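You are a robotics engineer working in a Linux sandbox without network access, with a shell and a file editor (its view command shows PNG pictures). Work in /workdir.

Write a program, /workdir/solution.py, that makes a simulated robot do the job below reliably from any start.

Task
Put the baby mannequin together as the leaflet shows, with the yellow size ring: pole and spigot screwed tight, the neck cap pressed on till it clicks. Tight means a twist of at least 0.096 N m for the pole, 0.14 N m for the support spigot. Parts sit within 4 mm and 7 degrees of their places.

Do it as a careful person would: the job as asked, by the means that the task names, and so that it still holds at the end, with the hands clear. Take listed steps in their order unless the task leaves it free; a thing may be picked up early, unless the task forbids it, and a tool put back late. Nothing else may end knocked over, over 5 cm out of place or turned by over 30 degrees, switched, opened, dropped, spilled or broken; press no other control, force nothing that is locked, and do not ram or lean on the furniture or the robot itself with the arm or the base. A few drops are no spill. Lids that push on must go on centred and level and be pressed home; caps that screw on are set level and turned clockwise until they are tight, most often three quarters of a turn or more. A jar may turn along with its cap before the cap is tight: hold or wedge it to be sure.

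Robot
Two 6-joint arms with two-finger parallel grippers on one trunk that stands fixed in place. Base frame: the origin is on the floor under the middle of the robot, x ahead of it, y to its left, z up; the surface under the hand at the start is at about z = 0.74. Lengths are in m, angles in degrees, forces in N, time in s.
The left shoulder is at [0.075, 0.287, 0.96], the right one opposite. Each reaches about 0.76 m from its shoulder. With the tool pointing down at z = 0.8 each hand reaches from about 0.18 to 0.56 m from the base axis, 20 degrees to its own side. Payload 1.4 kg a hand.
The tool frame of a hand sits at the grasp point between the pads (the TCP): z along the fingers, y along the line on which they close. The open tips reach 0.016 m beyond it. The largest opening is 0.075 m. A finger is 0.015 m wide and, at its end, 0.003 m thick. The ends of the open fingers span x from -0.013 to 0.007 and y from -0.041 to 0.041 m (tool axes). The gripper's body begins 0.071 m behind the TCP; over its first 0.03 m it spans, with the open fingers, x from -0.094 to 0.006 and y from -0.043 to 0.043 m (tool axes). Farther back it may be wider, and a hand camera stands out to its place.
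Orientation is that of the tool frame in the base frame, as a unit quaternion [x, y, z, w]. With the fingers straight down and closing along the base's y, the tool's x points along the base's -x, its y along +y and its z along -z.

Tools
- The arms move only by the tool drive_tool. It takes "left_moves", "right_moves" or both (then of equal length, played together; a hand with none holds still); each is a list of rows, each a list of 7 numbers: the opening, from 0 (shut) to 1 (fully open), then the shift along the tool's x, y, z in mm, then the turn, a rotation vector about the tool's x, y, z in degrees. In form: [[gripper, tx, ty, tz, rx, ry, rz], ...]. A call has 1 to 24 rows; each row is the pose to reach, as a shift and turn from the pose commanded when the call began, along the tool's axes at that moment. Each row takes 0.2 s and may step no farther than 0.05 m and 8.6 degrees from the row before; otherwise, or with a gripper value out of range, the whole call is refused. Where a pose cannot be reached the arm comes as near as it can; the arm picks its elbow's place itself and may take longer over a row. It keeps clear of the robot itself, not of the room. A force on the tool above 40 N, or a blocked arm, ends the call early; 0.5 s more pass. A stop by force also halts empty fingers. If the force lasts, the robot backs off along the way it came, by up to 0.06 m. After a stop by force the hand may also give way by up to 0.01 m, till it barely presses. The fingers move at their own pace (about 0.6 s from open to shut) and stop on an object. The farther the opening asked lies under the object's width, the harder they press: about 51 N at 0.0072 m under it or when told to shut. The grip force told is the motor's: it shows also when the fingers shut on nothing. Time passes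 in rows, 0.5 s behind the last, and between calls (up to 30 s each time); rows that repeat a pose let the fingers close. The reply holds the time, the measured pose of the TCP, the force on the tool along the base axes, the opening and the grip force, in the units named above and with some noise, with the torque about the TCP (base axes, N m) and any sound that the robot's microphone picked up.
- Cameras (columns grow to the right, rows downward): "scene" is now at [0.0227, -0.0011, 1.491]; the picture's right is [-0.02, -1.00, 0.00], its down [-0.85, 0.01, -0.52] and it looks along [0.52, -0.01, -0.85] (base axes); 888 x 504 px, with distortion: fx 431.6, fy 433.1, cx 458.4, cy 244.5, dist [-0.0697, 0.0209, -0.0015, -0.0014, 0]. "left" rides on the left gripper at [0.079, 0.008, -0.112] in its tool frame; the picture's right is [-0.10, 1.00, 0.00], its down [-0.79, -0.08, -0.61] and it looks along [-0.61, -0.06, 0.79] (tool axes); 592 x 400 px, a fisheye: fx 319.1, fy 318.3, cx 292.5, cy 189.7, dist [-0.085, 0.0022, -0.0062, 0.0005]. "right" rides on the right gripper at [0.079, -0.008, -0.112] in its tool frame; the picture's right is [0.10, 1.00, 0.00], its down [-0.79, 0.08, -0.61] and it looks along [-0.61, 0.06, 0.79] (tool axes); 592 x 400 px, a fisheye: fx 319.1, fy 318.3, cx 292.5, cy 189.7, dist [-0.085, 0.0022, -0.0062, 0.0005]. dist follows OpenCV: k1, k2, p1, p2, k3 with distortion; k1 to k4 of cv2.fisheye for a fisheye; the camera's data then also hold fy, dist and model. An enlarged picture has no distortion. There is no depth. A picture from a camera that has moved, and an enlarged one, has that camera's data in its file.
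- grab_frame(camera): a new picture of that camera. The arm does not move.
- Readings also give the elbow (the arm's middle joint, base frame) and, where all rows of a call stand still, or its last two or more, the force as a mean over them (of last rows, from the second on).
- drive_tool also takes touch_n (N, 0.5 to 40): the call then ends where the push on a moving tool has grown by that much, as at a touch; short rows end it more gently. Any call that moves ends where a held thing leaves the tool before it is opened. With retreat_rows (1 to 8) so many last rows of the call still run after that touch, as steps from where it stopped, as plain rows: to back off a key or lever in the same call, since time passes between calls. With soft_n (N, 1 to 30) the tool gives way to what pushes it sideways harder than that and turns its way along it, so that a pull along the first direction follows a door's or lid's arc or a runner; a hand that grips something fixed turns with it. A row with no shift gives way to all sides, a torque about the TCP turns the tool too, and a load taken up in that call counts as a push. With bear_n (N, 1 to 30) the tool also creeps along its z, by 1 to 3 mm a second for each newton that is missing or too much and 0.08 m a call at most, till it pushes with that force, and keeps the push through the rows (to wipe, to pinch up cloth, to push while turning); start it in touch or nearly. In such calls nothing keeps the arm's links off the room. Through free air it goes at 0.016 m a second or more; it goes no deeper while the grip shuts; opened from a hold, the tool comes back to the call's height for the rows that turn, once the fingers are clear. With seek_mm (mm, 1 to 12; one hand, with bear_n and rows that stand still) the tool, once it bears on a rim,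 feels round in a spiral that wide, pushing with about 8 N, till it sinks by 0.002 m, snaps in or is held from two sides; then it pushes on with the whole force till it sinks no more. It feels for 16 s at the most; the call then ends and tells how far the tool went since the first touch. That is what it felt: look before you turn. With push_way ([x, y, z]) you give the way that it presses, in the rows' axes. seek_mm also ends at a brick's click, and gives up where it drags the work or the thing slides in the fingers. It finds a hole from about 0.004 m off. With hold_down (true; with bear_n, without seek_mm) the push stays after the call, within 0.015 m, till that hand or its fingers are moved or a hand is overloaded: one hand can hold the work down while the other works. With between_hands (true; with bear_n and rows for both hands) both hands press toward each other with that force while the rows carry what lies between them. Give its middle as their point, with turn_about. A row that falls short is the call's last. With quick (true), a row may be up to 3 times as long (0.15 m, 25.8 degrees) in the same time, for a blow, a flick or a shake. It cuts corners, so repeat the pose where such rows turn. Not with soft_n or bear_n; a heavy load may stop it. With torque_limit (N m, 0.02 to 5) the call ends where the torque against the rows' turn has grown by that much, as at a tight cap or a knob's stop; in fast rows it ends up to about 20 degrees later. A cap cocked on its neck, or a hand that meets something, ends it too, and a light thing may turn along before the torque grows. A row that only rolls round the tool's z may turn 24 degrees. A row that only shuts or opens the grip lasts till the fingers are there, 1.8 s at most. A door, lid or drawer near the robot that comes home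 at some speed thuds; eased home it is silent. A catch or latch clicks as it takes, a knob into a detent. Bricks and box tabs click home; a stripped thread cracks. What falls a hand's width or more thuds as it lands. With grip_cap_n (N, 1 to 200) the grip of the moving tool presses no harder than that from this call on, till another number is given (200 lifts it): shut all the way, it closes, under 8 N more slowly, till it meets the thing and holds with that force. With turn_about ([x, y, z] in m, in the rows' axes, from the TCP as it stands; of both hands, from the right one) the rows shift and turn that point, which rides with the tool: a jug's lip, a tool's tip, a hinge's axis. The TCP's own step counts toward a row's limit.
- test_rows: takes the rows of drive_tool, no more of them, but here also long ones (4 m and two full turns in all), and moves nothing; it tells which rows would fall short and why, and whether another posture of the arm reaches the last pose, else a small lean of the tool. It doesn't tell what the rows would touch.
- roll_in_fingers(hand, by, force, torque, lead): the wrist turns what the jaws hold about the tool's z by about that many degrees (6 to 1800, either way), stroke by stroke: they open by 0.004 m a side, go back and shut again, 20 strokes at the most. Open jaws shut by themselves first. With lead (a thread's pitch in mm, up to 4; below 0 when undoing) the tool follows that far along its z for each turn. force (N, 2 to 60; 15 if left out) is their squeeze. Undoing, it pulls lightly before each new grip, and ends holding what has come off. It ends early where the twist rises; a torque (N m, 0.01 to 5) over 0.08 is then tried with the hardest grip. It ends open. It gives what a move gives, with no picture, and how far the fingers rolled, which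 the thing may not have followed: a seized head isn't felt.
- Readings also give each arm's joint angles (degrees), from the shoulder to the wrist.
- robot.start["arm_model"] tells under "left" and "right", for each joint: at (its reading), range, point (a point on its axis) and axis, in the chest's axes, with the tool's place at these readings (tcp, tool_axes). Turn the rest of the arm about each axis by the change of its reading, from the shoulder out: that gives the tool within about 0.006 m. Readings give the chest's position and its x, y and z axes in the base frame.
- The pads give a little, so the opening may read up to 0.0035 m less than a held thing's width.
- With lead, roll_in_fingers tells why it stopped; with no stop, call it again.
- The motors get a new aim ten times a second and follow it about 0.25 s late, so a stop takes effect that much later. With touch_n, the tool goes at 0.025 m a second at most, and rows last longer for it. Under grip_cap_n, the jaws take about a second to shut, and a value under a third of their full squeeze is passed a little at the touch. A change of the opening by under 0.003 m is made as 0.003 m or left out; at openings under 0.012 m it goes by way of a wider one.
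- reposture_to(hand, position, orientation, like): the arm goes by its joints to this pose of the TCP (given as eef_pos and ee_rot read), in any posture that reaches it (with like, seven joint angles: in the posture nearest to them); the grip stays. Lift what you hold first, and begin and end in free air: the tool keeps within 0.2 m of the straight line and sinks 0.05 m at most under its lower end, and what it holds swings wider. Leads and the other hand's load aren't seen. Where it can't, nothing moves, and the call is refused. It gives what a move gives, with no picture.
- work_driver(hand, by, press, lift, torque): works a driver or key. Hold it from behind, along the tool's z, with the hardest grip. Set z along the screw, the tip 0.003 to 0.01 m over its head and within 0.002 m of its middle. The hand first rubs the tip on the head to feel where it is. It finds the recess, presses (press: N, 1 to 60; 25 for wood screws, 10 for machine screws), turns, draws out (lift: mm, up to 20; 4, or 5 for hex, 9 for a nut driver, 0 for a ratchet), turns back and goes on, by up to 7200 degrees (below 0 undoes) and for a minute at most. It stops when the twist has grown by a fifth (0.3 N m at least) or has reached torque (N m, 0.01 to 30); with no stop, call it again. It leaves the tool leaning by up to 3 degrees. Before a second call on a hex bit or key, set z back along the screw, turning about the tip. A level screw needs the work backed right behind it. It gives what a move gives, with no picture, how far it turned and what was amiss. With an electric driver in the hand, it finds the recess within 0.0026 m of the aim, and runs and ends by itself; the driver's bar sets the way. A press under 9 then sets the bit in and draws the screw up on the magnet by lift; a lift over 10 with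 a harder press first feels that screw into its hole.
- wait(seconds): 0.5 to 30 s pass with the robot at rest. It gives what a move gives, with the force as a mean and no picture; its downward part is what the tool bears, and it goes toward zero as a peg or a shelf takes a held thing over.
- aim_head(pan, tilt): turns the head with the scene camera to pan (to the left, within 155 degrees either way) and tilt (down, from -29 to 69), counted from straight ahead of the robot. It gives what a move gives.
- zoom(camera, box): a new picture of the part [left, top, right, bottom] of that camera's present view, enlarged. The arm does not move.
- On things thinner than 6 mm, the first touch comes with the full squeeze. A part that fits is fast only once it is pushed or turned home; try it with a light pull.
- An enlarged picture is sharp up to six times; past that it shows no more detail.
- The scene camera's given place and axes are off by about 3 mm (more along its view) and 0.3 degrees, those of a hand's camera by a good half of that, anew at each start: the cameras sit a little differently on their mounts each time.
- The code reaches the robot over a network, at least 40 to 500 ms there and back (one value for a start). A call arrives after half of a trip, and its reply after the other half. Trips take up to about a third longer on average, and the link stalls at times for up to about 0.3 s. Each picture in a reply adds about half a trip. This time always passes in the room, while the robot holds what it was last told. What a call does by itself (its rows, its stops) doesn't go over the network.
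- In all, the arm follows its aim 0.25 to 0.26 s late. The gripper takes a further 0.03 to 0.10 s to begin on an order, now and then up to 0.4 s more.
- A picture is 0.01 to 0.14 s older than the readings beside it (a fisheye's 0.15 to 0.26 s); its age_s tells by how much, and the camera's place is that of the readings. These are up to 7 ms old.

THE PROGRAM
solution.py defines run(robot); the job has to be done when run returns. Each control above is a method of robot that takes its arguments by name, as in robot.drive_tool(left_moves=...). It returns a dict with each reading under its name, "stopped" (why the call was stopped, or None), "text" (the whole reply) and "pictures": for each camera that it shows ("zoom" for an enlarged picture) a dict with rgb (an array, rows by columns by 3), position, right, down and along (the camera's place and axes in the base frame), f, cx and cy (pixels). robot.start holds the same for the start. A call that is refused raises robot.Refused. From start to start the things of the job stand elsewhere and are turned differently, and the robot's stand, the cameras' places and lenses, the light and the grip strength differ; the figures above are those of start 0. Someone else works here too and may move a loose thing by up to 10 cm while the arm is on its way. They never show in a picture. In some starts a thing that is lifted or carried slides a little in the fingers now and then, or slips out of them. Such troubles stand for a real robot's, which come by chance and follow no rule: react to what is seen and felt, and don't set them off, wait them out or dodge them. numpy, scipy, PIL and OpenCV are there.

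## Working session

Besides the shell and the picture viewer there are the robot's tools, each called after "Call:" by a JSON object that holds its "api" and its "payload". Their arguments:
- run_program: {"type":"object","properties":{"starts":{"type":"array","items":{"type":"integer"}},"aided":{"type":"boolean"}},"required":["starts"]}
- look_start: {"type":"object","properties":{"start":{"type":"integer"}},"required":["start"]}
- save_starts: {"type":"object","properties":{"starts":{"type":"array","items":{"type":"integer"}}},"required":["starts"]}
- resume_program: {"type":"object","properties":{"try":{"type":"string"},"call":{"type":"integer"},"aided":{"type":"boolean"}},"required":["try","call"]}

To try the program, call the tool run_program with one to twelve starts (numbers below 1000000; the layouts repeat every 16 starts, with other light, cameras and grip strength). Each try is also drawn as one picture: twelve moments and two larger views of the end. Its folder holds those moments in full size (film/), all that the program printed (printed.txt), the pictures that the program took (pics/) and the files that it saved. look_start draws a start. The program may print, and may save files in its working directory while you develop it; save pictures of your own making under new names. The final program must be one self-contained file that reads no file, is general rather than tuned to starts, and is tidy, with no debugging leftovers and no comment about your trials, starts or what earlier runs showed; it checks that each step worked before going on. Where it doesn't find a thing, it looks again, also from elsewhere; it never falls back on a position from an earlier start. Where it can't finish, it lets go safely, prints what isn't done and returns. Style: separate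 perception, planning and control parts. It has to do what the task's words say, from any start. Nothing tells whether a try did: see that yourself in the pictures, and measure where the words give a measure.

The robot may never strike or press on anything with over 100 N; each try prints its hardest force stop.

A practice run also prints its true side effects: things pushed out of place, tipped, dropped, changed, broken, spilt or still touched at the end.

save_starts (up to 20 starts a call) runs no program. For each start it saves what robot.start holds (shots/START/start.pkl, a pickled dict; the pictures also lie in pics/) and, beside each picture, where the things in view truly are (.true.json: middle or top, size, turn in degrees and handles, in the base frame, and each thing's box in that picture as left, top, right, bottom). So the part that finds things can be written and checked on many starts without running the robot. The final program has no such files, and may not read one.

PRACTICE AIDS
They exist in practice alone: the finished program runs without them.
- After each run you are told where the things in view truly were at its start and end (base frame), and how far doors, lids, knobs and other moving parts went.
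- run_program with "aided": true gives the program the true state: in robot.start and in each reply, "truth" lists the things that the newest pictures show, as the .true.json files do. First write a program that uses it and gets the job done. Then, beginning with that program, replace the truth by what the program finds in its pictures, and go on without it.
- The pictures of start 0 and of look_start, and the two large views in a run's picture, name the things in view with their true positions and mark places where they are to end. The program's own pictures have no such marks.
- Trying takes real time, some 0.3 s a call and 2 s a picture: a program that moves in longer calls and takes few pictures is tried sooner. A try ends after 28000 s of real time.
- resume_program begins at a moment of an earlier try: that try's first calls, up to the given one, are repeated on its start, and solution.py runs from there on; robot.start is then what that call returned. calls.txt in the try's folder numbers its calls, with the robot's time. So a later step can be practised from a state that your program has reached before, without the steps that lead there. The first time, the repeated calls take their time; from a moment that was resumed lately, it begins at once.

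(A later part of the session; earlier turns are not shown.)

```bash
cd /workdir; ls; wc -l src/*.py
```

```text
dev
exp
pics
runs
shots
solution.py
src
src_030
src_033
src_pre034
start0
   110 src/00_head.py
   115 src/10_shapes.py
    85 src/15_parts.py
    25 src/16_rests.py
   314 src/20_fit.py
    93 src/40_kin.py
   206 src/45_hand.py
   253 src/46_find.py
   268 src/47_cell.py
   177 src/50_room.py
   100 src/52_grasps.py
    44 src/53_joints.py
   412 src/55_plans.py
   196 src/60_motion.py
   187 src/65_insert.py
   278 src/70_skills.py
   174 src/80_job.py
  3037 total
```

```bash
cd /workdir; export OMP_NUM_THREADS=1 OPENBLAS_NUM_THREADS=1; cat dev/build.sh; cat dev/harness.py; cat exp/smoke.py
```

```text
#!/bin/bash
# dev/build.sh [experiment.py]: solution.py = src + harness (+ experiment);  dev/build.sh final: src without the dev lines
cd /workdir
if [ "$1" = final ]; then cat src/*.py | grep -v -E '^\s*(note|report|mark|heard|gaps|planned|stage)\(' > solution.py
else cat src/*.py dev/harness.py $1 > solution.py; fi
python -c "import ast;ast.parse(open('solution.py').read())"

# ---------------------------------------------------------------- dev harness
import pickle, os, time, sys, traceback
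from PIL import Image
np.set_printoptions(precision=2, suppress=True, linewidth=170)
NAMES={'mannequin foot':'foot','cover ring':'cover','yellow size ring':'yellow','hip piece':'hip','waist piece':'waist','chest piece':'chest','neck piece':'neck','mannequin arm':'arm','pole':'pole','support spigot':'spigot','neck cap':'cap','peg board':'board','arm holder':'holder','blue size ring':'blue'}
_out=open('out.txt','w');_print=print;START=int(os.getcwd().split('start')[-1]) if 'start' in os.getcwd() else -1
def _r(x): return round(float(x),2) if isinstance(x,(float,np.floating)) else type(x)(_r(y) for y in x) if isinstance(x,(list,tuple)) else x
def note(*a): _print(*[_r(x) for x in a],file=_out,flush=True)
def print(*a):
    note('PRINT',*a)
    if a[0].startswith(('Not done','The mannequin is','Cannot')): _print(*a)
class Spy:
    def __init__(s,robot): s.r=robot;s.start=robot.start;s.Refused=robot.Refused;s.n=0;s.troubles=0;s.log=[];s.truth=robot.start.get('truth');s.last=robot.start;s.spent={};s.t0=time.time();s.time=0
    def __getattr__(s,k):
        def f(**a):
            t=time.time();r=getattr(s.r,k)(**a);s.n+=1;s.last=r;u=s.spent.setdefault(k,[0,0]);u[0]+=1;u[1]+=time.time()-t;s.time=r.get('time',s.time)
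            if r.get('truth') and r.get('pictures'): s.truth=r['truth']+[t for t in s.truth or [] if t['name'] not in [u['name'] for u in r['truth']]]
            s.log.append((s.n,k,a,{x:y for x,y in r.items() if x not in('pictures','truth')}));return r
        return f
_vi=View.__init__
def _keep(self,picture,*a): _vi(self,picture,*a);self.rgb=picture['rgb']
View.__init__=_keep
def rgb_of(v):
    w,b,g=cv2.split(v.tones)[:3];m=b-g/3;return (np.exp(cv2.merge([m+w/2,m+g,m-w/2]))-10).clip(0,255).astype(np.uint8)
def draw(view,fit=None,bodies=()):
    big=view.rgb.shape[:2]!=view.tones.shape[:2];img=rgb_of(view) if big else view.rgb.copy()
    es=[e for e in fit.edges if e.view is view] if fit else [Edges(view,b,list(bodies),.002,300) for b in bodies]
    for e in es:
        if not e.count: continue
        P=view.project(apply(e.body.world(),e.local));fo=e.found if fit else np.ones(len(P))
        for p,f in zip(P,fo): cv2.circle(img,tuple(int(x) for x in p*16),14,(0,255,0) if f>.4 else (255,0,0),-1,cv2.LINE_AA,4)
    return img
def sheet(name,imgs):
    im=Image.new('RGB',(sum(i.shape[1] for i in imgs),max(i.shape[0] for i in imgs)));x=0
    for i in imgs: im.paste(Image.fromarray(i),(x,0));x+=i.shape[1]
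    im.save(name+'.jpg',quality=85)
def truth(cell,b):
    ts=[t for t in cell.robot.truth or [] if NAMES.get(t['name'])==b.name]
    if not ts: return f'<{b.name} {np.round(b.middle()*1e3).astype(int)} t{np.degrees(angle(b.world()[:3,2],UP)):.0f}>'
    t=min(ts,key=lambda t:norm(t['centre']-b.middle()))
    return f"<{b.name} {np.round(np.array(t['centre'])*1e3).astype(int)} y{t['yaw']:.0f} t{t['tilt']} err {np.round((b.middle()-t['centre'])/MM,1)} t{np.degrees(angle(b.world()[:3,2],UP)):.0f}>"
def mark(body,*a): body.marks=a
def report(cell,views,sought,hands,sg,scale):
    bad,priors,fit=sg.denied,sg.priors,sg.fit
    if hands or bad or scale:
        moved={id(p.frame):p.miss() for p in priors}
        note(f'    @{cell.robot.n} look{"*" if scale else ""}{" DENIED" if bad else ""} all {fit.support()[0]:.2f}',*[f'{h.name[0]}{norm(moved[id(h.tool)][:3])/MM:.1f}' for h in hands],
             *[f"{b.name} {[round(float(fit.support(b,v)[0]),2) for v in views]} n{fit.support(b)[1]:.0f} d{norm(moved[id(b)][:3])/MM:.1f}/{norm(moved[id(b)][3:])/DEG:.1f} {truth(cell,b)}" for b in sought])
        sheet(f'{cell.robot.n:04d}_{"_".join(b.name for b in sought)}{"_wide" if scale else ""}',[draw(v,fit) for v in views])
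def heard(r):
    s=' | '.join(l for l in r['text'].split('\n') if not any(l.startswith(k) for k in("stops so far","left_","right_",'chest','head','time','truth','left joints','right joints')))[:400]
    if s.strip(): note('    HEARD',s)
def gaps(ins,what):
    g=ins.gap()/MM;note(f'  @{ins.cell.robot.n} {what}',np.array([g@ins.side,g@ins.across,g[2]]),f'of {ins.joint.travel/MM:.0f}',ins.hand.force)
def planned(cell,body,plan):
    note(f'plan {body.name} @{cell.robot.n} cpu{time.process_time():.0f}',plan.cost,[f'{h.hand.name[0]} w{h.width/MM:.0f} t{np.degrees(angle((body.world()@h.T)[:3,2],-UP)):.0f}' for h in plan.holds],plan.final,plan.goal is not None and (plan.goal[:3,3]/MM).astype(int))
def save_state(job,name):
    c=job.cell;fr={id(h.tool):h.name for h in c.hands};fr.update({id(b):i for i,b in enumerate(c.things)})
    d=dict(n=c.robot.n,head=c.head.T,things=[(b.name,b.T,b.spread,fr.get(id(b.parent)),b in job.tight) for b in c.things],table={k:v for k,v in vars(c.table).items() if k!='points'},tried=[(h.name,T) for h,T in job.planner.tried],
      hands=[({k:getattr(h,k) for k in('errors','covariance','lash','mount','q','width')},fr.get(id(h.load)),{k:v for k,v in vars(job.handling.drives[h]).items() if k not in('cell','hand')}) for h in c.hands])
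    pickle.dump(d,open(name+'.pkl','wb'))
def stage(job,step):
    r=job.cell.robot;name=step if isinstance(step,str) else f'{step[0]}{step[1]}'
    if name=='trouble': note(*traceback.format_exc().split('\n')[-12:-1:2])
    note(f'===== {name} @{r.n} sim {r.time:.0f} real {time.time()-r.t0:.0f} cpu {time.process_time():.0f}');save_state(job,f'state_{r.n:04d}_{name}')
    r.troubles+=name=='trouble'
    if r.troubles>MAX_TROUBLES or time.time()-r.t0>MAX_MINUTES*60: raise Enough()
class Enough(Exception): pass
MAX_TROUBLES,MAX_MINUTES=5,65
def restore(job,d,now=None):
    c=job.cell;c.head=Frame(d['head']);c.things=[Body(n,SHAPES[n],T) for n,T,*_ in d['things']];c.table=t=Table.__new__(Table);vars(t).update(d['table'])
    t.points=np.dstack([np.moveaxis(np.indices(t.SIZE),0,-1)*t.CELL+t.CORNER,np.full(t.SIZE,TABLE_Z)])
    fr={h.name:h.tool for h in c.hands};fr.update(dict(enumerate(c.things)))
    for b,(_,_,sp,par,tight) in zip(c.things,d['things']): b.spread=sp;b.parent=fr.get(par);job.tight+=[b]*tight
    job.planner.tried=[(c.hands[HANDS.index(n)],T) for n,T in d['tried']]
    for h,(v,load,dr) in zip(c.hands,d['hands']):
        vars(h).update(v);h.load=fr.get(load);vars(job.handling.drives[h]).update(dr);h._place()
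        if now: h.read(now)
def finish(r):
    pickle.dump(r.log,open('log.pkl','wb'));import resource
    note('END sim',r.time,'real',round(time.time()-r.t0),'cpu',round(time.process_time()),'MB',resource.getrusage(0).ru_maxrss//1024,{k:(n,round(t)) for k,(n,t) in r.spent.items()})
_run=run;RESUME=None
def run(robot):
    spy=Spy(robot)
    if RESUME:
        d=pickle.load(open(RESUME,'rb'));now=spy.start;spy.start=pickle.load(open(os.path.dirname(RESUME)+'/start.pkl','rb'));spy.n=d['n'];Assembly.survey=lambda job: restore(job,d,now)
    pickle.dump(spy.start,open('start.pkl','wb'))
    try: _run(spy)
    except Enough: note('ABORTED');_print('ABORTED')
    except Exception as e: note(traceback.format_exc());_print('CRASH',repr(e))
    finally: finish(spy)
MAX_MINUTES=5
```

```bash
cd /workdir; export OMP_NUM_THREADS=1 OPENBLAS_NUM_THREADS=1; dev/build.sh exp/smoke.py; python dev/lint.py; cat src/47_cell.py
```

```text
unknown attrs ['dirname', 'format_exc', 'fromarray', 'getcwd', 'getrusage', 'grab_frame', 'new', 'paste', 'process_time', 'ru_maxrss', 'zoom']
unused ['START', '__getattr__', 'on_level']

# ======================================================================================
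# Perception: keeping track of the hands and the things
# ======================================================================================

class Sighting:
    """A fit of some things, what is joined to them, and hands to some views. Only adopting it changes them."""

    def __init__(self, cell, views, sought, hands, reach, doubt=0, in_hand=1.5 * MM):
        self.hands, self.loose = hands, [b for b in cell.things if any(b in cell.family(body) for body in sought)]
        marks = [b for b in cell.marks() if hands and b not in self.loose]
        self.priors = [hand.prior() for hand in hands]
        self.priors += [Prior(body, body.spread + doubt ** 2 * body.slack()) for body in self.loose]
        self.fit = Fit(views, self.loose + marks, self.priors, cell.things, reach, in_hand=in_hand)
        self.credits = {body: self.fit.credit(body) for body in [*sought, *[None] * bool(hands)]}
        self.denied = any(credit < (0.32 if body and cell.holder_of(body) else 0.4)
                          for body, credit in self.credits.items())
        report(cell, views, sought, hands, self, doubt)
        self.poses = [prior.frame.T for prior in self.priors]
        for prior in self.priors:
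            prior.frame.T = prior.T

    def versus(self, other):
        """This sighting, unless the other is clearly better."""
        return other if sum(other.credits.values()) > sum(self.credits.values()) + 0.05 else self

    def adopt(self, anyhow=False):
        """Moves the things to where the fit has them, unless the views deny that they are there."""
        if self.denied and not anyhow:
            return False
        for prior, T in zip(self.priors, self.poses):
            prior.frame.T = T
        for hand, prior in zip(self.hands, self.priors):
            hand.learn(prior, self.fit.spread_of(hand.tool))
        for body in self.loose:
            body.surface()
            body.spread = self.fit.spread_of(body) + body.slack() / 36
        return True


class Cell:
    """The robot, its cameras, and what is known about the things before it."""

    WORKPLACE = np.array(list(itertools.product((0.24, 0.85), (-0.58, 0.7), (TABLE_Z, 0.88))))
    LARGE = ("hip", "waist", "chest", "foot", "holder", "board")
    SMALL = ("arm", "arm", "neck", "cap", "yellow", "blue", "cover", "spigot", "pole")

    def __init__(self, robot):
        self.robot = robot
        self.hands = [Hand(name, robot.start) for name in HANDS]
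        self.things = []
        self.head = self.table = None
        self.clicks = 0
        self.lenses = {name: View(picture) for name, picture in robot.start["pictures"].items()}

    def call(self, control, **arguments):
        try:
            reply = getattr(self.robot, control)(**arguments)
        except self.robot.Refused as refusal:
            raise Trouble(f"{control} was refused: {refusal}") from refusal
        for hand in self.hands:
            hand.read(reply)
        self.clicks += "click" in reply["text"] or "snap" in reply["text"]
        return reply

    def named(self, name):
        return [body for body in self.things if body.name == name]

    def mounted(self, name):
        return [body for body in self.named(name) if body.chain()[-1] in self.named("foot")]

    def family(self, body):
        return [b for b in self.things if b.chain()[-1] is body.chain()[-1]]

    def missing(self):
        return list((Counter(self.LARGE + self.SMALL) - Counter(b.name for b in self.things)).elements())

    def forget(self, body):
        self.things = [b for b in self.things if b is not body]
        for hand in self.hands:
            hand.load = None if hand.load is body else hand.load

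    def other(self, hand):
        return self.hands[1 - self.hands.index(hand)]

    def holder_of(self, body):
        return next((hand for hand in self.hands if hand.tool in body.chain()), None)

    def marks(self):
        """The things that stand firm at well-known places."""
        return [b for b in self.things if b.name not in LYING + ("leaflet",) and not self.holder_of(b)]

    def view(self, hand=None, point=None, span=None):
        """A picture by a hand's camera or the head's; enlarged if a point and its span are given."""
        camera = hand.name if hand else "scene"
        lens = self.lenses[camera]
        lens.T, lens.parent = (hand.mount, hand.tool) if hand else (np.eye(4), self.head)
        if point is None:
            picture = self.robot.grab_frame(camera=camera)["pictures"][camera]
        else:
            half = np.clip(span / 2 * lens.f[0] / norm(point - lens.eye()), 42, 150)
            half = half * (np.ones(2) if hand else lens.size / lens.size[1])
            middle = np.clip(lens.project(point), half, lens.size - half)
            frame = np.r_[middle - half, middle + half].astype(int).tolist()
            picture = self.robot.zoom(camera=camera, box=frame)["pictures"]["zoom"]
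        view = View(picture, lens.T, lens.parent)
        view.screens = [body for h in self.hands for body in h.bodies()
                        if not (h is hand and (body is h.camera or body.name == "link"))]
        return view

    def views_of(self, body, hand):
        views = [self.view(hand), self.view(None, body.middle(), 2.5 * body.shape.radius + 0.05)]
        if hand.load is body and body.shape.radius < 0.05:
            views.append(self.view(hand, body.middle(), 0.08))
        return views

    def overview(self, f=1400.0):
        """A sharp view of the whole workplace by the head's camera."""
        view = self.view()
        pixels = view.project(self.WORKPLACE)
        size = (0.93 * view.size * view.f[0] / f).astype(int)
        low, high = np.maximum(pixels.min(0), 0), np.minimum(pixels.max(0), view.size) - size
        corners = [np.linspace(a, b, int((b - a) / (0.85 * n)) + 2).astype(int) for a, b, n in zip(low, high, size)]
        boxes = [np.r_[corner, corner + size].tolist() for corner in itertools.product(*corners)]
        view.sharpen(self.WORKPLACE, [self.robot.zoom(camera="scene", box=b)["pictures"]["zoom"] for b in boxes], f)
        return view

    def survey(self):
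        """Maps the table, finds the things on it, and from their sizes how the head's camera sits."""
        self.head = Frame(View.told(self.robot.grab_frame(camera="scene")["pictures"]["scene"]))
        plain, view = self.view(), self.overview()
        self.table = Table(plain)
        search = Search([plain], self.table, [])
        search.gather(["leaflet"], 0.3)
        search = Search([view], self.table, search.known)
        search.gather(self.LARGE, 0.35)
        self.things = search.known
        marks = self.marks()
        for body in marks:
            body.loosen((10, 10, 0.05), (0.02, 0.02, 3))
        priors = [Prior(self.head, np.r_[4 * MM, 4 * MM, 8 * MM, np.full(3, 0.35 * DEG)])]
        Fit([view], marks, priors + [Prior(b, b.spread) for b in marks], self.things, 4 * MM)
        for body in marks:
            body.spread = body.slack() / 16
        self.table.mark_clutter(Evidence(view, self.table, self.things))
        self.seek([view])
        return view.freeze()

    def seek(self, views):
        """Finds those of the missing things that the views show; gives the spots where the rest may lie."""
        search = Search(views, self.table, self.things)
        search.gather(self.missing())
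        note("  seek", len(views), [truth(self, b) for b in search.known[len(self.things):]])
        self.things = search.known
        return self.table.hideouts(search)

    def sight(self, views, sought, hands, reach):
        """Fits the things near their places, and where that is not convincing, farther off too."""
        best, far = Sighting(self, views, sought, hands, reach), reach + 9 * MM
        for body in [hand.load for hand in self.hands if hand.load in sought]:
            if best.credits[body] < 0.7:
                best = best.versus(Sighting(self, views, sought, hands, reach, 1, in_hand=reach))
            if best.credits[body] < 0.6:
                best = best.versus(self.slid(views, body, sought, hands, reach))
            if best.credits[body] < 0.45:
                best = best.versus(Sighting(self, views, sought, hands, far, 3, in_hand=far))
        if min(best.credits.values()) < 0.45:
            best = best.versus(Sighting(self, views, sought, hands, far, 3))
        return best

    def slid(self, views, body, sought, hands, reach):
        """The sighting of a part that has slid down in the fingers or swung in them."""
        before, offers, tool = body.T, [], body.chain()[-1]
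        down, own = unit(-tool.T[2, :3] * (1, 0, 1)), [view for view in views if view.parent is tool]
        for length, swung in itertools.product(np.arange(0, 21, 4) * MM, np.array([0, -11, 11]) * DEG):
            body.T = shift(down * length) @ turn(EY * swung) @ before
            fit = Fit(own, [body], [Prior(body, body.leeway(2, 4))], self.things, 3 * MM, 90)
            share, amount = fit.support()
            offers.append((share * min(amount / 20, 1) - length, body.T))
        body.T = max(offers, key=lambda offer: offer[0])[1]
        sighting = Sighting(self, views, sought, hands, reach, 1)
        body.T = before
        return sighting

    def observe(self, views, sought, hands=(), reach=5 * MM):
        """Takes in what the views show of some things and hands; changes nothing if the things are not there."""
        return self.sight(views, sought, hands, reach).adopt()

    def confirm(self, views, sought, hands=(), reach=5 * MM):
        if not self.observe(views, sought, hands, reach):
            raise Trouble(f"the {' or the '.join(body.name for body in sought)} is not where it was")

    def align(self, views, body, host, places, hand):
        """Tells whether the views show a part in one of these poses on a host, or just above or below it."""
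        root, before = host.chain()[-1], (body.parent, body.T, body.spread)
        free, bound = self.sight(views, [body, root], [hand], 5 * MM), []
        for T in places:
            body.parent, body.T = host, T
            body.spread = 2 * body.slack() + body.leeway((0, 0, 3), (0, 0, 1))
            bound.append(Sighting(self, views, [body, root], [hand], 4 * MM))
        best = max(bound, key=lambda sighting: sighting.fit.credit(body))
        note("  align", free.fit.credit(body), [sighting.fit.credit(body) for sighting in bound])
        if best.fit.credit(body) > max(0.8 * free.fit.credit(body), 0.27):
            return best.adopt(True)
        body.parent, body.T, body.spread = before
        free.adopt()
        return False

    def strays(self, view):
        """The things on the table that a view does not show at their places."""
        return [body for body in self.things if body.parent is None and body.name != "leaflet"
                and not self.observe([view], [body], reach=4 * MM)]

    def fallen(self, view):
        """Takes off the mannequin each part that a view shows on the table instead of on it."""
        for body in [b for b in self.things if isinstance(b.parent, Body)]:
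            if body in self.things and Sighting(self, [view], [body], (), 4 * MM).denied:
                others = [b for b in self.things if body not in b.chain()]
                if not Search([view], self.table, self.things).gather([body.name], 0.6):
                    self.things = others

    def trace(self, root, views):
        """Follows a thing that carries others to where it has been shoved."""
        family, before = self.family(root), root.T
        search = Search(views, self.table, [b for b in self.things if b not in family])
        moves = poses(np.eye(3), np.mgrid[-0.14:0.14:0.007, -0.14:0.14:0.007, 0:1].reshape(3, -1).T)
        worth = sum(search.weigh(b.shape, moves @ b.world())[0] * b.shape.areas.sum() for b in family)
        root.T = moves[worth.argmax()] @ before
        root.unsettle(3)
        if not self.observe(views, [root], reach=10 * MM):
            root.T = before

    def reconsider(self, body, views):
        """Searches anew for a thing whose outline misleads; tells whether it lies much otherwise than thought."""
        search, T = Search(views, self.table, [b for b in self.things if b is not body]), body.world()
        guesses = [T, T @ turn(EX * np.pi, body.shape.centre)] + search.guesses(body.name, True)
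        offers = [search.judge(body.name, guess, True) for guess in guesses]
        worth, sure, _, best = max(offers, key=lambda offer: offer[0])
        axes = (0, 2) if body.name in SYMMETRY else (2,)
        same = [offer[0] for offer in offers if norm(offer[3].middle() - body.middle()) < 4 * MM
                and all(angle(offer[3].T[:3, k], T[:3, k]) < 12 * DEG for k in axes)]
        note("  reconsider", [round(o[0], 2) for o in offers], sure, same, truth(self, body), truth(self, best))
        if sure > 0.5 and worth > 1.12 * max(same, default=0):
            body.T, body.spread = best.T, best.spread
            return True
        return False

    def locate(self, hand):
        """Finds where a hand truly is from its camera's view of the things, and gives that view."""
        view, marks, prior = self.view(hand), self.marks(), hand.prior()
        Fit([view], marks, [prior], self.things, float(np.clip(2.5 * hand.doubt(), 4 * MM, 40 * MM)), 60)
        fit = Fit([view], marks, [prior], self.things, 3 * MM, 100)
        share, amount = fit.support()
        note("  locate", hand.name, share, amount, prior.miss() * 1e3)
        if share < 0.55 or amount < 60:
            hand.tool.T = prior.T
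        else:
            hand.learn(prior, fit.spread_of(hand.tool))
        return view.freeze()

    def find_mount(self, hand):
        """Finds how the camera sits on the hand from its view of the fingers."""
        view = self.view(hand)
        view.screens = [hand.palm]
        fit = Fit([view], hand.fingers, [Prior(view, np.repeat([1.7 * MM, 0.17 * DEG], 3))], (), 6 * MM, 200)
        if fit.support()[0] > 0.55:
            hand.mount = view.T
        return fit.support()[0] > 0.55
```

```bash
cd /workdir; cat src/60_motion.py src/65_insert.py
```

```text
# ======================================================================================
# Control: moving the arms
# ======================================================================================

class Drive:
    """Moves one arm, making up for the friction and the softness of its joints."""
    STIFFNESS = np.array([80, 80, 80, 10, 10, 10.0])
    # How far each joint trails its aim by friction, how much more for each N m on it, and how much it sags for each.
    PLAY = np.array([0.46, 0.55, 0.375, 1.32, 1.15, 1.1]) * DEG
    BINDING = np.array([0, 0.136, 0.154, 0.18, 0, 0]) * DEG
    SAG = np.array([0, 0.035, 0.047, 0.2, 1.1, 0]) * DEG
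    # How far beyond that a short pulse has to go to move the joint.
    TAP = np.array([0.35, 0.4, 0.55, 0.35, 0.2, 0.15]) * DEG

    def __init__(self, cell, hand):
        self.cell, self.hand = cell, hand
        self.aim, self.grip = hand.q.copy(), 1.0
        self.taps, self.friction = np.array([self.TAP, self.TAP]), np.ones(6)

    def rows(self, rows, aim, **options):
        """Plays rows that end at this aim, and keeps track of the aim where the robot changes it."""
        hand = self.hand
        reply = self.cell.call("drive_tool", **{hand.name + "_moves": rows}, **options)
        heard(reply)
        self.aim = hand.q.copy() if reply["stopped"] else aim
        if hand.load and (hand.width < 4 * MM or "left the tool" in reply["text"]):
            lost = hand.load
            self.cell.forget(lost)
            raise Trouble(f"the {lost.name} has slipped out of the fingers")
        if reply["stopped"]:
            raise Stopped(f"the {hand.name} arm was stopped: {reply['stopped']}")
        if "out of reach" in reply["text"]:
            self.sync()
        return reply

    def sag(self, q):
        return -self.SAG * self.hand.linkage.weight(q) - self.hand.load_torque(q) / self.STIFFNESS

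    def play(self, q):
        return self.friction * (self.PLAY + self.BINDING * np.abs(self.hand.torque(q)))

    def command(self, postures, **options):
        """Sends the motors through these postures, one a row."""
        hand = self.hand
        ahead = np.clip(postures, hand.linkage.low, hand.linkage.high)
        while len(ahead):
            marks = [self.aim]
            for q in ahead:
                step = twist(inv(hand.told(marks[-1])) @ hand.told(q))
                count = int(max(norm(step[:3]) / 0.046, norm(step[3:]) / (8 * DEG))) + 1
                marks += list(np.linspace(marks[-1], q, count + 1)[1:])
            marks, ahead, back = marks[1:25], marks[25:], inv(hand.told(self.aim))
            steps = [twist(back @ hand.told(q)) for q in marks]
            rows = [[self.grip, *(s[:3] / MM).tolist(), *(s[3:] / DEG).tolist()] for s in steps]
            reply = self.rows(rows, marks[-1], **options)
        return reply

    def led(self, marks):
        """The aims that take the joints through these postures, each led by its friction."""
        lead, aims = np.zeros(6), []
        for before, q in itertools.pairwise(marks):
            lead = np.clip(lead + (q - before) / (0.15 * DEG), -1, 1)
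            aims.append(q + self.sag(q) + lead * self.play(q))
        return np.array(aims), lead

    def follow(self, postures, pace=0.03, free=True, **options):
        """Moves through read postures by so much a row."""
        marks = [self.hand.q]
        for q in postures:
            step = twist(inv(self.hand.told(marks[-1])) @ self.hand.told(q))
            size = max(norm(step[:3]), 0.22 * norm(step[3:]), 0.15 * np.abs(q - marks[-1]).max())
            marks += list(np.linspace(marks[-1], q, int(size / pace) + 2)[1:])
        aims, lead = self.led(np.array(marks))
        play = self.play(marks[-1])
        self.command([*aims, aims[-1], aims[-1], aims[-1] - lead * play], **options)
        miss = marks[-1] - self.hand.q
        if free and np.abs(miss).max() > 3 * DEG:
            note("  desync", miss / DEG)
            self.sync()
        elif free:
            self.friction = np.clip(self.friction + 0.15 * miss.clip(-0.8 * DEG, 0.8 * DEG) * lead / play, 0.7, 1.35)

    def straight(self, T, pace, start=None):
        start = self.hand.tool.T if start is None else start
        step = twist(inv(start) @ T)
        count = int(max(norm(step[:3]), 0.22 * norm(step[3:])) / pace) + 1
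        return [self.hand.solve(blend(start, T, t)) for t in np.arange(1, count + 1) / count]

    def line(self, T, pace=0.01, **options):
        """Moves the tool straight to a true pose."""
        self.follow(self.straight(T, pace), 1.5 * pace, **options)

    def reach(self, T, point=(0, 0, 0), within=2.5 * MM, pace=0.01, **options):
        """Moves straight to a true pose, and once more where this point ends too far off."""
        for _ in range(2):
            self.line(T, pace, **options)
            if norm(apply(T, point) - apply(self.hand.tool.T, point)) < within:
                break

    def glide(self, move, pace=0.01, free=True):
        self.line(shift(move) @ self.hand.tool.T, pace, free=free)

    def tap(self, wanted):
        """Moves the joints by small angles with one short pulse, and learns how hard that takes."""
        before, joints = self.hand.q, np.arange(6)
        way = np.sign(wanted) * (np.abs(wanted) > 0.03 * DEG)
        side = (way > 0).astype(int)
        size = self.taps[side, joints] + np.minimum(np.abs(wanted), 0.8 * DEG) / 0.6
        rest = before + self.sag(before)
        self.command([rest + way * (self.play(before) + size), rest + wanted.clip(-0.3 * DEG, 0.3 * DEG) * np.abs(way)])
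        went = (self.hand.q - before) * way
        seen = np.where(went > 0.07 * DEG, size - went / 0.6, np.maximum(size, self.taps[side, joints] + 0.15 * DEG))
        self.taps[side, joints] += np.abs(way) * 0.75 * (seen - self.taps[side, joints])
        self.taps = self.taps.clip(-0.5 * DEG, 1.3 * DEG)

    def trim(self, T, point=(0, 0, 0), within=1.0 * MM, tries=8):
        """Taps the joints till this point of the tool is near its place in the true pose."""
        for _ in range(tries):
            miss = apply(T, point) - apply(self.hand.tool.T, point)
            askew = rotvec(T[:3, :3] @ self.hand.tool.T[:3, :3].T)
            if norm(miss) < within and norm(askew) < 1.2 * DEG:
                return True
            A = self.hand.jacobian(point) / np.repeat([0.3 * MM, 0.5 * DEG], 3)[:, None]
            b = np.r_[miss / (0.3 * MM), askew / (0.5 * DEG)]
            self.tap(np.linalg.solve(A.T @ A + np.diag((np.array([1, 0.6, 0.6, 2, 2, 2]) * DEG / 4) ** -2), A.T @ b))
        return False

    def landing(self, point, mouth):
        """Lowered by the shoulder alone: the turn to the mouth's level, the miss there, its slopes."""
        J = self.hand.jacobian(point)[:3]
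        gap = mouth - apply(self.hand.tool.T, point)
        slant = J[:2, 1] / J[2, 1]
        return gap[2] / J[2, 1], gap[:2] - slant * gap[2], J[:2] - np.outer(slant, J[2])

    def steer(self, point, mouth, within=0.25 * MM, tries=10):
        """Taps the finer joints till the shoulder's arc would take the point to the mouth."""
        ease = np.array([0.2, 0, 0.05, 1, 1, 0.5])
        for _ in range(tries):
            _, miss, A = self.landing(point, mouth)
            if norm(miss) < within or norm(miss) > 10 * MM:
                return norm(miss) < within
            self.tap(ease * (A.T @ np.linalg.solve((A * ease) @ A.T, miss)))
        return False

    def force_aim(self, point, force, torque=np.zeros(3)):
        """What to add to the motors' aim so that this point of the tool pushes with a force and a torque."""
        return self.hand.jacobian(point).T @ np.r_[force, torque] / self.STIFFNESS

    def lower(self, point, mouth, depth, force=4.0):
        """Lowers the point by the shoulder alone, till it is so deep in the mouth or bears on it."""
        q, level = self.hand.q, mouth[2] - depth
        extra, play = self.force_aim(point, -force * UP), self.play(q)
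        rest = q + self.sag(q) + np.clip(extra / 2, -0.55 * play, 0.55 * play)
        rest[1] = (q + self.sag(q) + play)[1]
        travel, done = self.landing(point, mouth)[0], -0.5 * DEG
        for share in (0.3, 0.65, 1.0):
            goal = travel + share * max(extra[1], 1.2 * DEG)
            steps = np.linspace(done, goal, int(abs(goal - done) / (0.2 * DEG)) + 2)[1:]
            self.command([rest + np.eye(6)[1] * s for s in [*steps, goal]])
            done = goal
            if apply(self.hand.tool.T, point)[2] < level:
                return True
        return False

    def push(self, point, force, path=(), pace=1.2 * MM, sway=np.zeros(3), rock=np.zeros(3)):
        """Pushes with a force while heading through true poses; sways by a force and rocks by a torque meanwhile."""
        q, start, marks = self.hand.q, self.hand.tool.T, []
        extra, shake = self.force_aim(point, force), self.force_aim(point, sway, rock)
        for T in path:
            marks += self.straight(T, pace, start)
            start = T
        if marks:
            aims = self.led(np.array([q, *marks]))[0]
        else:
            aims = np.tile(q + self.sag(q) + np.eye(6)[1] * np.sign(extra[1]) * self.play(q),
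                           (int(norm(force) / 2) + 2, 1))
        rows = np.arange(1, len(aims) + 1)[:, None]
        aims = aims + extra * np.minimum(2 * rows / norm(force), 1)
        return self.command([*(aims + shake * np.sin(rows * np.pi / 3)), aims[-1]])

    def sync(self):
        """Makes the motors' aim known again, with the arm where it is."""
        hand = self.hand
        self.aim = (hand.q + self.sag(hand.q)).clip(hand.linkage.low + DEG, hand.linkage.high - DEG)
        T = hand.told(self.aim)
        self.cell.call("reposture_to", hand=hand.name, position=T[:3, 3].tolist(),
                       orientation=Rotation.from_matrix(T[:3, :3]).as_quat().tolist(),
                       like=np.insert(self.aim / DEG, 2, 0).tolist())

    def relax(self):
        return self.command([self.hand.q + self.sag(self.hand.q)] * 2)

    def set_grip(self, opening, **options):
        self.grip = float(np.clip(opening / OPEN, 0, 1))
        self.rows([[self.grip, 0, 0, 0, 0, 0, 0]], self.aim, **options)


class Insertion:
    """Brings the part in a hand down onto its host, till it has this pose in the host's frame."""
    HOVER = 7 * MM

    def __init__(self, drive, room, host, seat):
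        self.cell, self.hand, self.drive, self.room = drive.cell, drive.hand, drive, room
        self.body, self.host, self.joint = self.hand.load, host, JOINTS[self.hand.load.name]
        self.seat, self.clicks = seat, self.cell.clicks
        self.inward = unit((self.hand.base() - host.world())[:3, 3] * (1, 1, 0))
        self.side = self.across = None
        self.arrange()

    def arrange(self):
        """Keeps a round part's spin as it is, and chooses the side from which to draw the part to the mouth."""
        sides = spins(8)[:, :3, :3] @ self.inward
        if not self.joint.ways:
            turned = inv(self.host.world()) @ self.body.world()
            self.seat = pose(rot(swing(turned[:3, 2], UP)) @ turned[:3, :3], self.seat[:3, 3])
        elif self.joint.tilt:
            sides = [way * unit((self.host.world() @ self.seat)[:3, 1] * (1, 1, 0)) for way in (1, -1)]
        self.take_side(max(sides, key=self.take_side))

    def take_side(self, side):
        """Gives how well this side suits the arm: best is that of its shoulder."""
        self.side, self.across = side, np.cross(UP, side)
        actual = self.hand.rough(np.array([self.tool(UP * k * self.HOVER, self.joint.tilt) for k in (2, -1)]))
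        margin = self.hand.margin(actual).min()
        gap = self.room.gap(actual, tool_balls(self.hand.width)).min() if np.isfinite(actual).all() else 0
        return min(margin / DEG, 4) + min(gap / MM, 4) + side @ self.inward

    def lip(self):
        return apply(self.body.T, self.joint.lip)

    def mouth(self):
        return apply(self.host.world() @ self.seat, self.joint.lip) + UP * self.joint.travel

    def gap(self):
        return apply(self.hand.tool.T, self.lip()) - self.mouth()

    def entered(self):
        return self.gap()[2] < -self.joint.bite

    def clicked(self):
        return self.cell.clicks > self.clicks

    def left_to_go(self):
        return self.gap()[2] + self.joint.travel

    def tool(self, gap, tilt=0.0):
        """The tool's pose with the part's lip so far from the mouth, dipping on the chosen side."""
        R = rot(self.across * tilt) @ (self.host.world() @ self.seat)[:3, :3]
        return pose(R, self.mouth() + gap) @ shift(-self.joint.lip) @ inv(self.body.T)

    def views(self, from_head):
        cell, body, hand = self.cell, self.body, self.hand
        point, limb = apply(body.world(), self.joint.lip), body.name == "arm"
        views = [cell.view(hand), cell.view(hand, point, 0.1 if limb else max(0.08, 2 * body.shape.radius))]
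        if from_head or limb or body.shape.radius > 0.085:
            views.append(cell.view(None, point, 0.1 if limb else 2 * body.shape.radius + 0.06))
        return views

    def look(self, reach=2.5 * MM, from_head=False):
        self.cell.confirm(self.views(from_head), [self.body, self.host.chain()[-1]], [self.hand], reach)

    def unsettle(self):
        """A touch may have moved the part in the fingers, and its host."""
        for body in [self.body, *self.cell.family(self.host)]:
            body.unsettle()

    def hover(self, aim):
        """Holds the part over its mouth, so that lowering it by the shoulder lands it at the aim."""
        drive, joint = self.drive, self.joint
        drive.reach(self.tool(aim + UP * max(self.gap()[2], 0.02), joint.tilt), self.lip(), 6 * MM, 0.006)
        J = self.hand.jacobian(self.lip())[:3, 1]
        for _ in range(3):
            if not 0 < self.gap()[2] < 2 * self.HOVER or norm(drive.landing(self.lip(), self.mouth() + aim)[1]) > 6 * MM:
                drive.reach(self.tool(aim + J / J[2] * self.HOVER, joint.tilt), self.lip(), 3 * MM, 0.005)
            self.look()
            gaps(self, "hover")
            if norm(drive.landing(self.lip(), self.mouth() + aim)[1]) < 1.4 * joint.within:
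                break
            drive.steer(self.lip(), self.mouth() + aim, joint.within)
        return norm(drive.landing(self.lip(), self.mouth() + aim)[1]) < 2 * MM + joint.within

    def hook(self):
        """Draws the tilted part over the rim till it catches and sinks."""
        for pull in (1.5, 2.5, 3.5, 4.5):
            gap = self.gap()
            if self.entered() or gap @ self.side < -2.5 * MM:
                break
            path = [self.tool(gap - self.side * 2.5 * MM - UP * 1.5 * MM, self.joint.tilt)]
            self.drive.push(self.lip(), -pull * self.side - 1.5 * UP, path, 0.5 * MM, 2 * self.across)
            gaps(self, "drawn")

    def stir(self):
        for way in (self.across, self.side):
            if not self.entered() and norm(self.gap()[:2]) < 5 * MM:
                self.drive.push(self.lip(), -2 * UP, [self.tool(self.gap() - UP * 4 * MM)], 0.4 * MM, 3 * way)
                gaps(self, "stirred")

    def enter(self, aside):
        joint = self.joint
        aim = self.side * joint.offset + aside
        if not self.hover(aim):
            return False
        self.drive.lower(self.lip(), self.mouth() + aim, min(joint.bite, 4 * MM) if joint.tilt else joint.bite, 3.0)
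        gaps(self, "lowered")
        if joint.tilt:
            self.hook()
        if not joint.tilt or joint.ways:
            self.stir()
        return self.entered()

    def slide(self):
        """Lowers the part to its seat in short steps, and rocks it where it sticks."""
        joint, aside, sticks = self.joint, self.gap() * (0.5, 0.5, 0), 0
        axes = itertools.cycle((self.side, self.across, UP))
        while sticks < 4:
            depth = self.gap()[2]
            path = [self.tool(aside + UP * max(depth - (6 if sticks else 10) * MM, -joint.travel - 2 * MM))]
            if sticks:
                self.drive.push(self.lip(), -joint.force * (sticks + 1) / 4 * UP, path, 0.5 * MM, rock=0.35 * next(axes))
            else:
                self.drive.push(self.lip(), -0.5 * UP, path, 2.5 * MM)
            gaps(self, f"slid {sticks}")
            if self.left_to_go() < (MM if joint.tilt and joint.ways else 2.5 * MM):
                break
            sticks = 0 if self.gap()[2] < depth - 3 * MM else sticks + 1

    def in_line(self):
        """Looks whether the part is on its host, and how deep."""
        self.drive.relax()
        self.unsettle()
        place = shift(UP * max(self.left_to_go(), 0)) @ self.seat
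        seen = self.cell.align(self.views(True), self.body, self.host, [place], self.hand)
        self.body.join(self.hand.tool)
        gaps(self, f"seen {seen}")
        return seen or self.entered() and norm(self.gap()[:2]) < 2 * MM

    def settle(self):
        """Rights the part and takes it down; tells whether it may be let go."""
        joint, gap = self.joint, self.gap()
        if joint.tilt:
            path = [self.tool(gap * (1, 1, 0) + UP * max(gap[2] - 3 * MM, -joint.travel))]
            self.drive.push(self.lip(), -0.5 * UP, path, 2.5 * MM)
        for _ in range(3):
            self.slide()
            if self.body.name == "cap":
                return self.clicked() or self.in_line() and self.press()
            if not self.in_line():
                return False
            if self.left_to_go() < 2.5 * MM or self.body.name == "yellow" and self.gap()[2] < -0.012:
                return True
        return self.left_to_go() < 3.5 * MM

    def press(self):
        """Presses harder and harder till there is a click."""
        for force in (7, 10, 13, 16, 19, 22, 26, 30):
            if not self.clicked() and norm(self.gap()[:2]) < (2.5 + force / 4) * MM:
                with contextlib.suppress(Stopped):
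                    self.drive.push(self.lip(), -force * UP)
                gaps(self, f"pressed {force}")
        self.drive.push(self.lip(), -UP)
        self.drive.relax()
        return self.clicked()

    def withdraw(self):
        """Lifts the part off its host, in short steps."""
        for _ in range(8):
            if self.hand.load and self.gap()[2] < self.HOVER:
                self.drive.glide(UP * min(0.016 - self.gap()[2], 0.016), 0.004, free=False)

    def run(self):
        try:
            for aside in (0, 0.8, -0.8, 0):
                self.unsettle()
                self.look(5 * MM, True)
                self.arrange()
                if self.enter(self.across * aside * MM) and self.settle():
                    return
                self.withdraw()
        except Trouble:
            self.withdraw()
            raise
        raise Trouble(f"the {self.body.name} does not go on")
```

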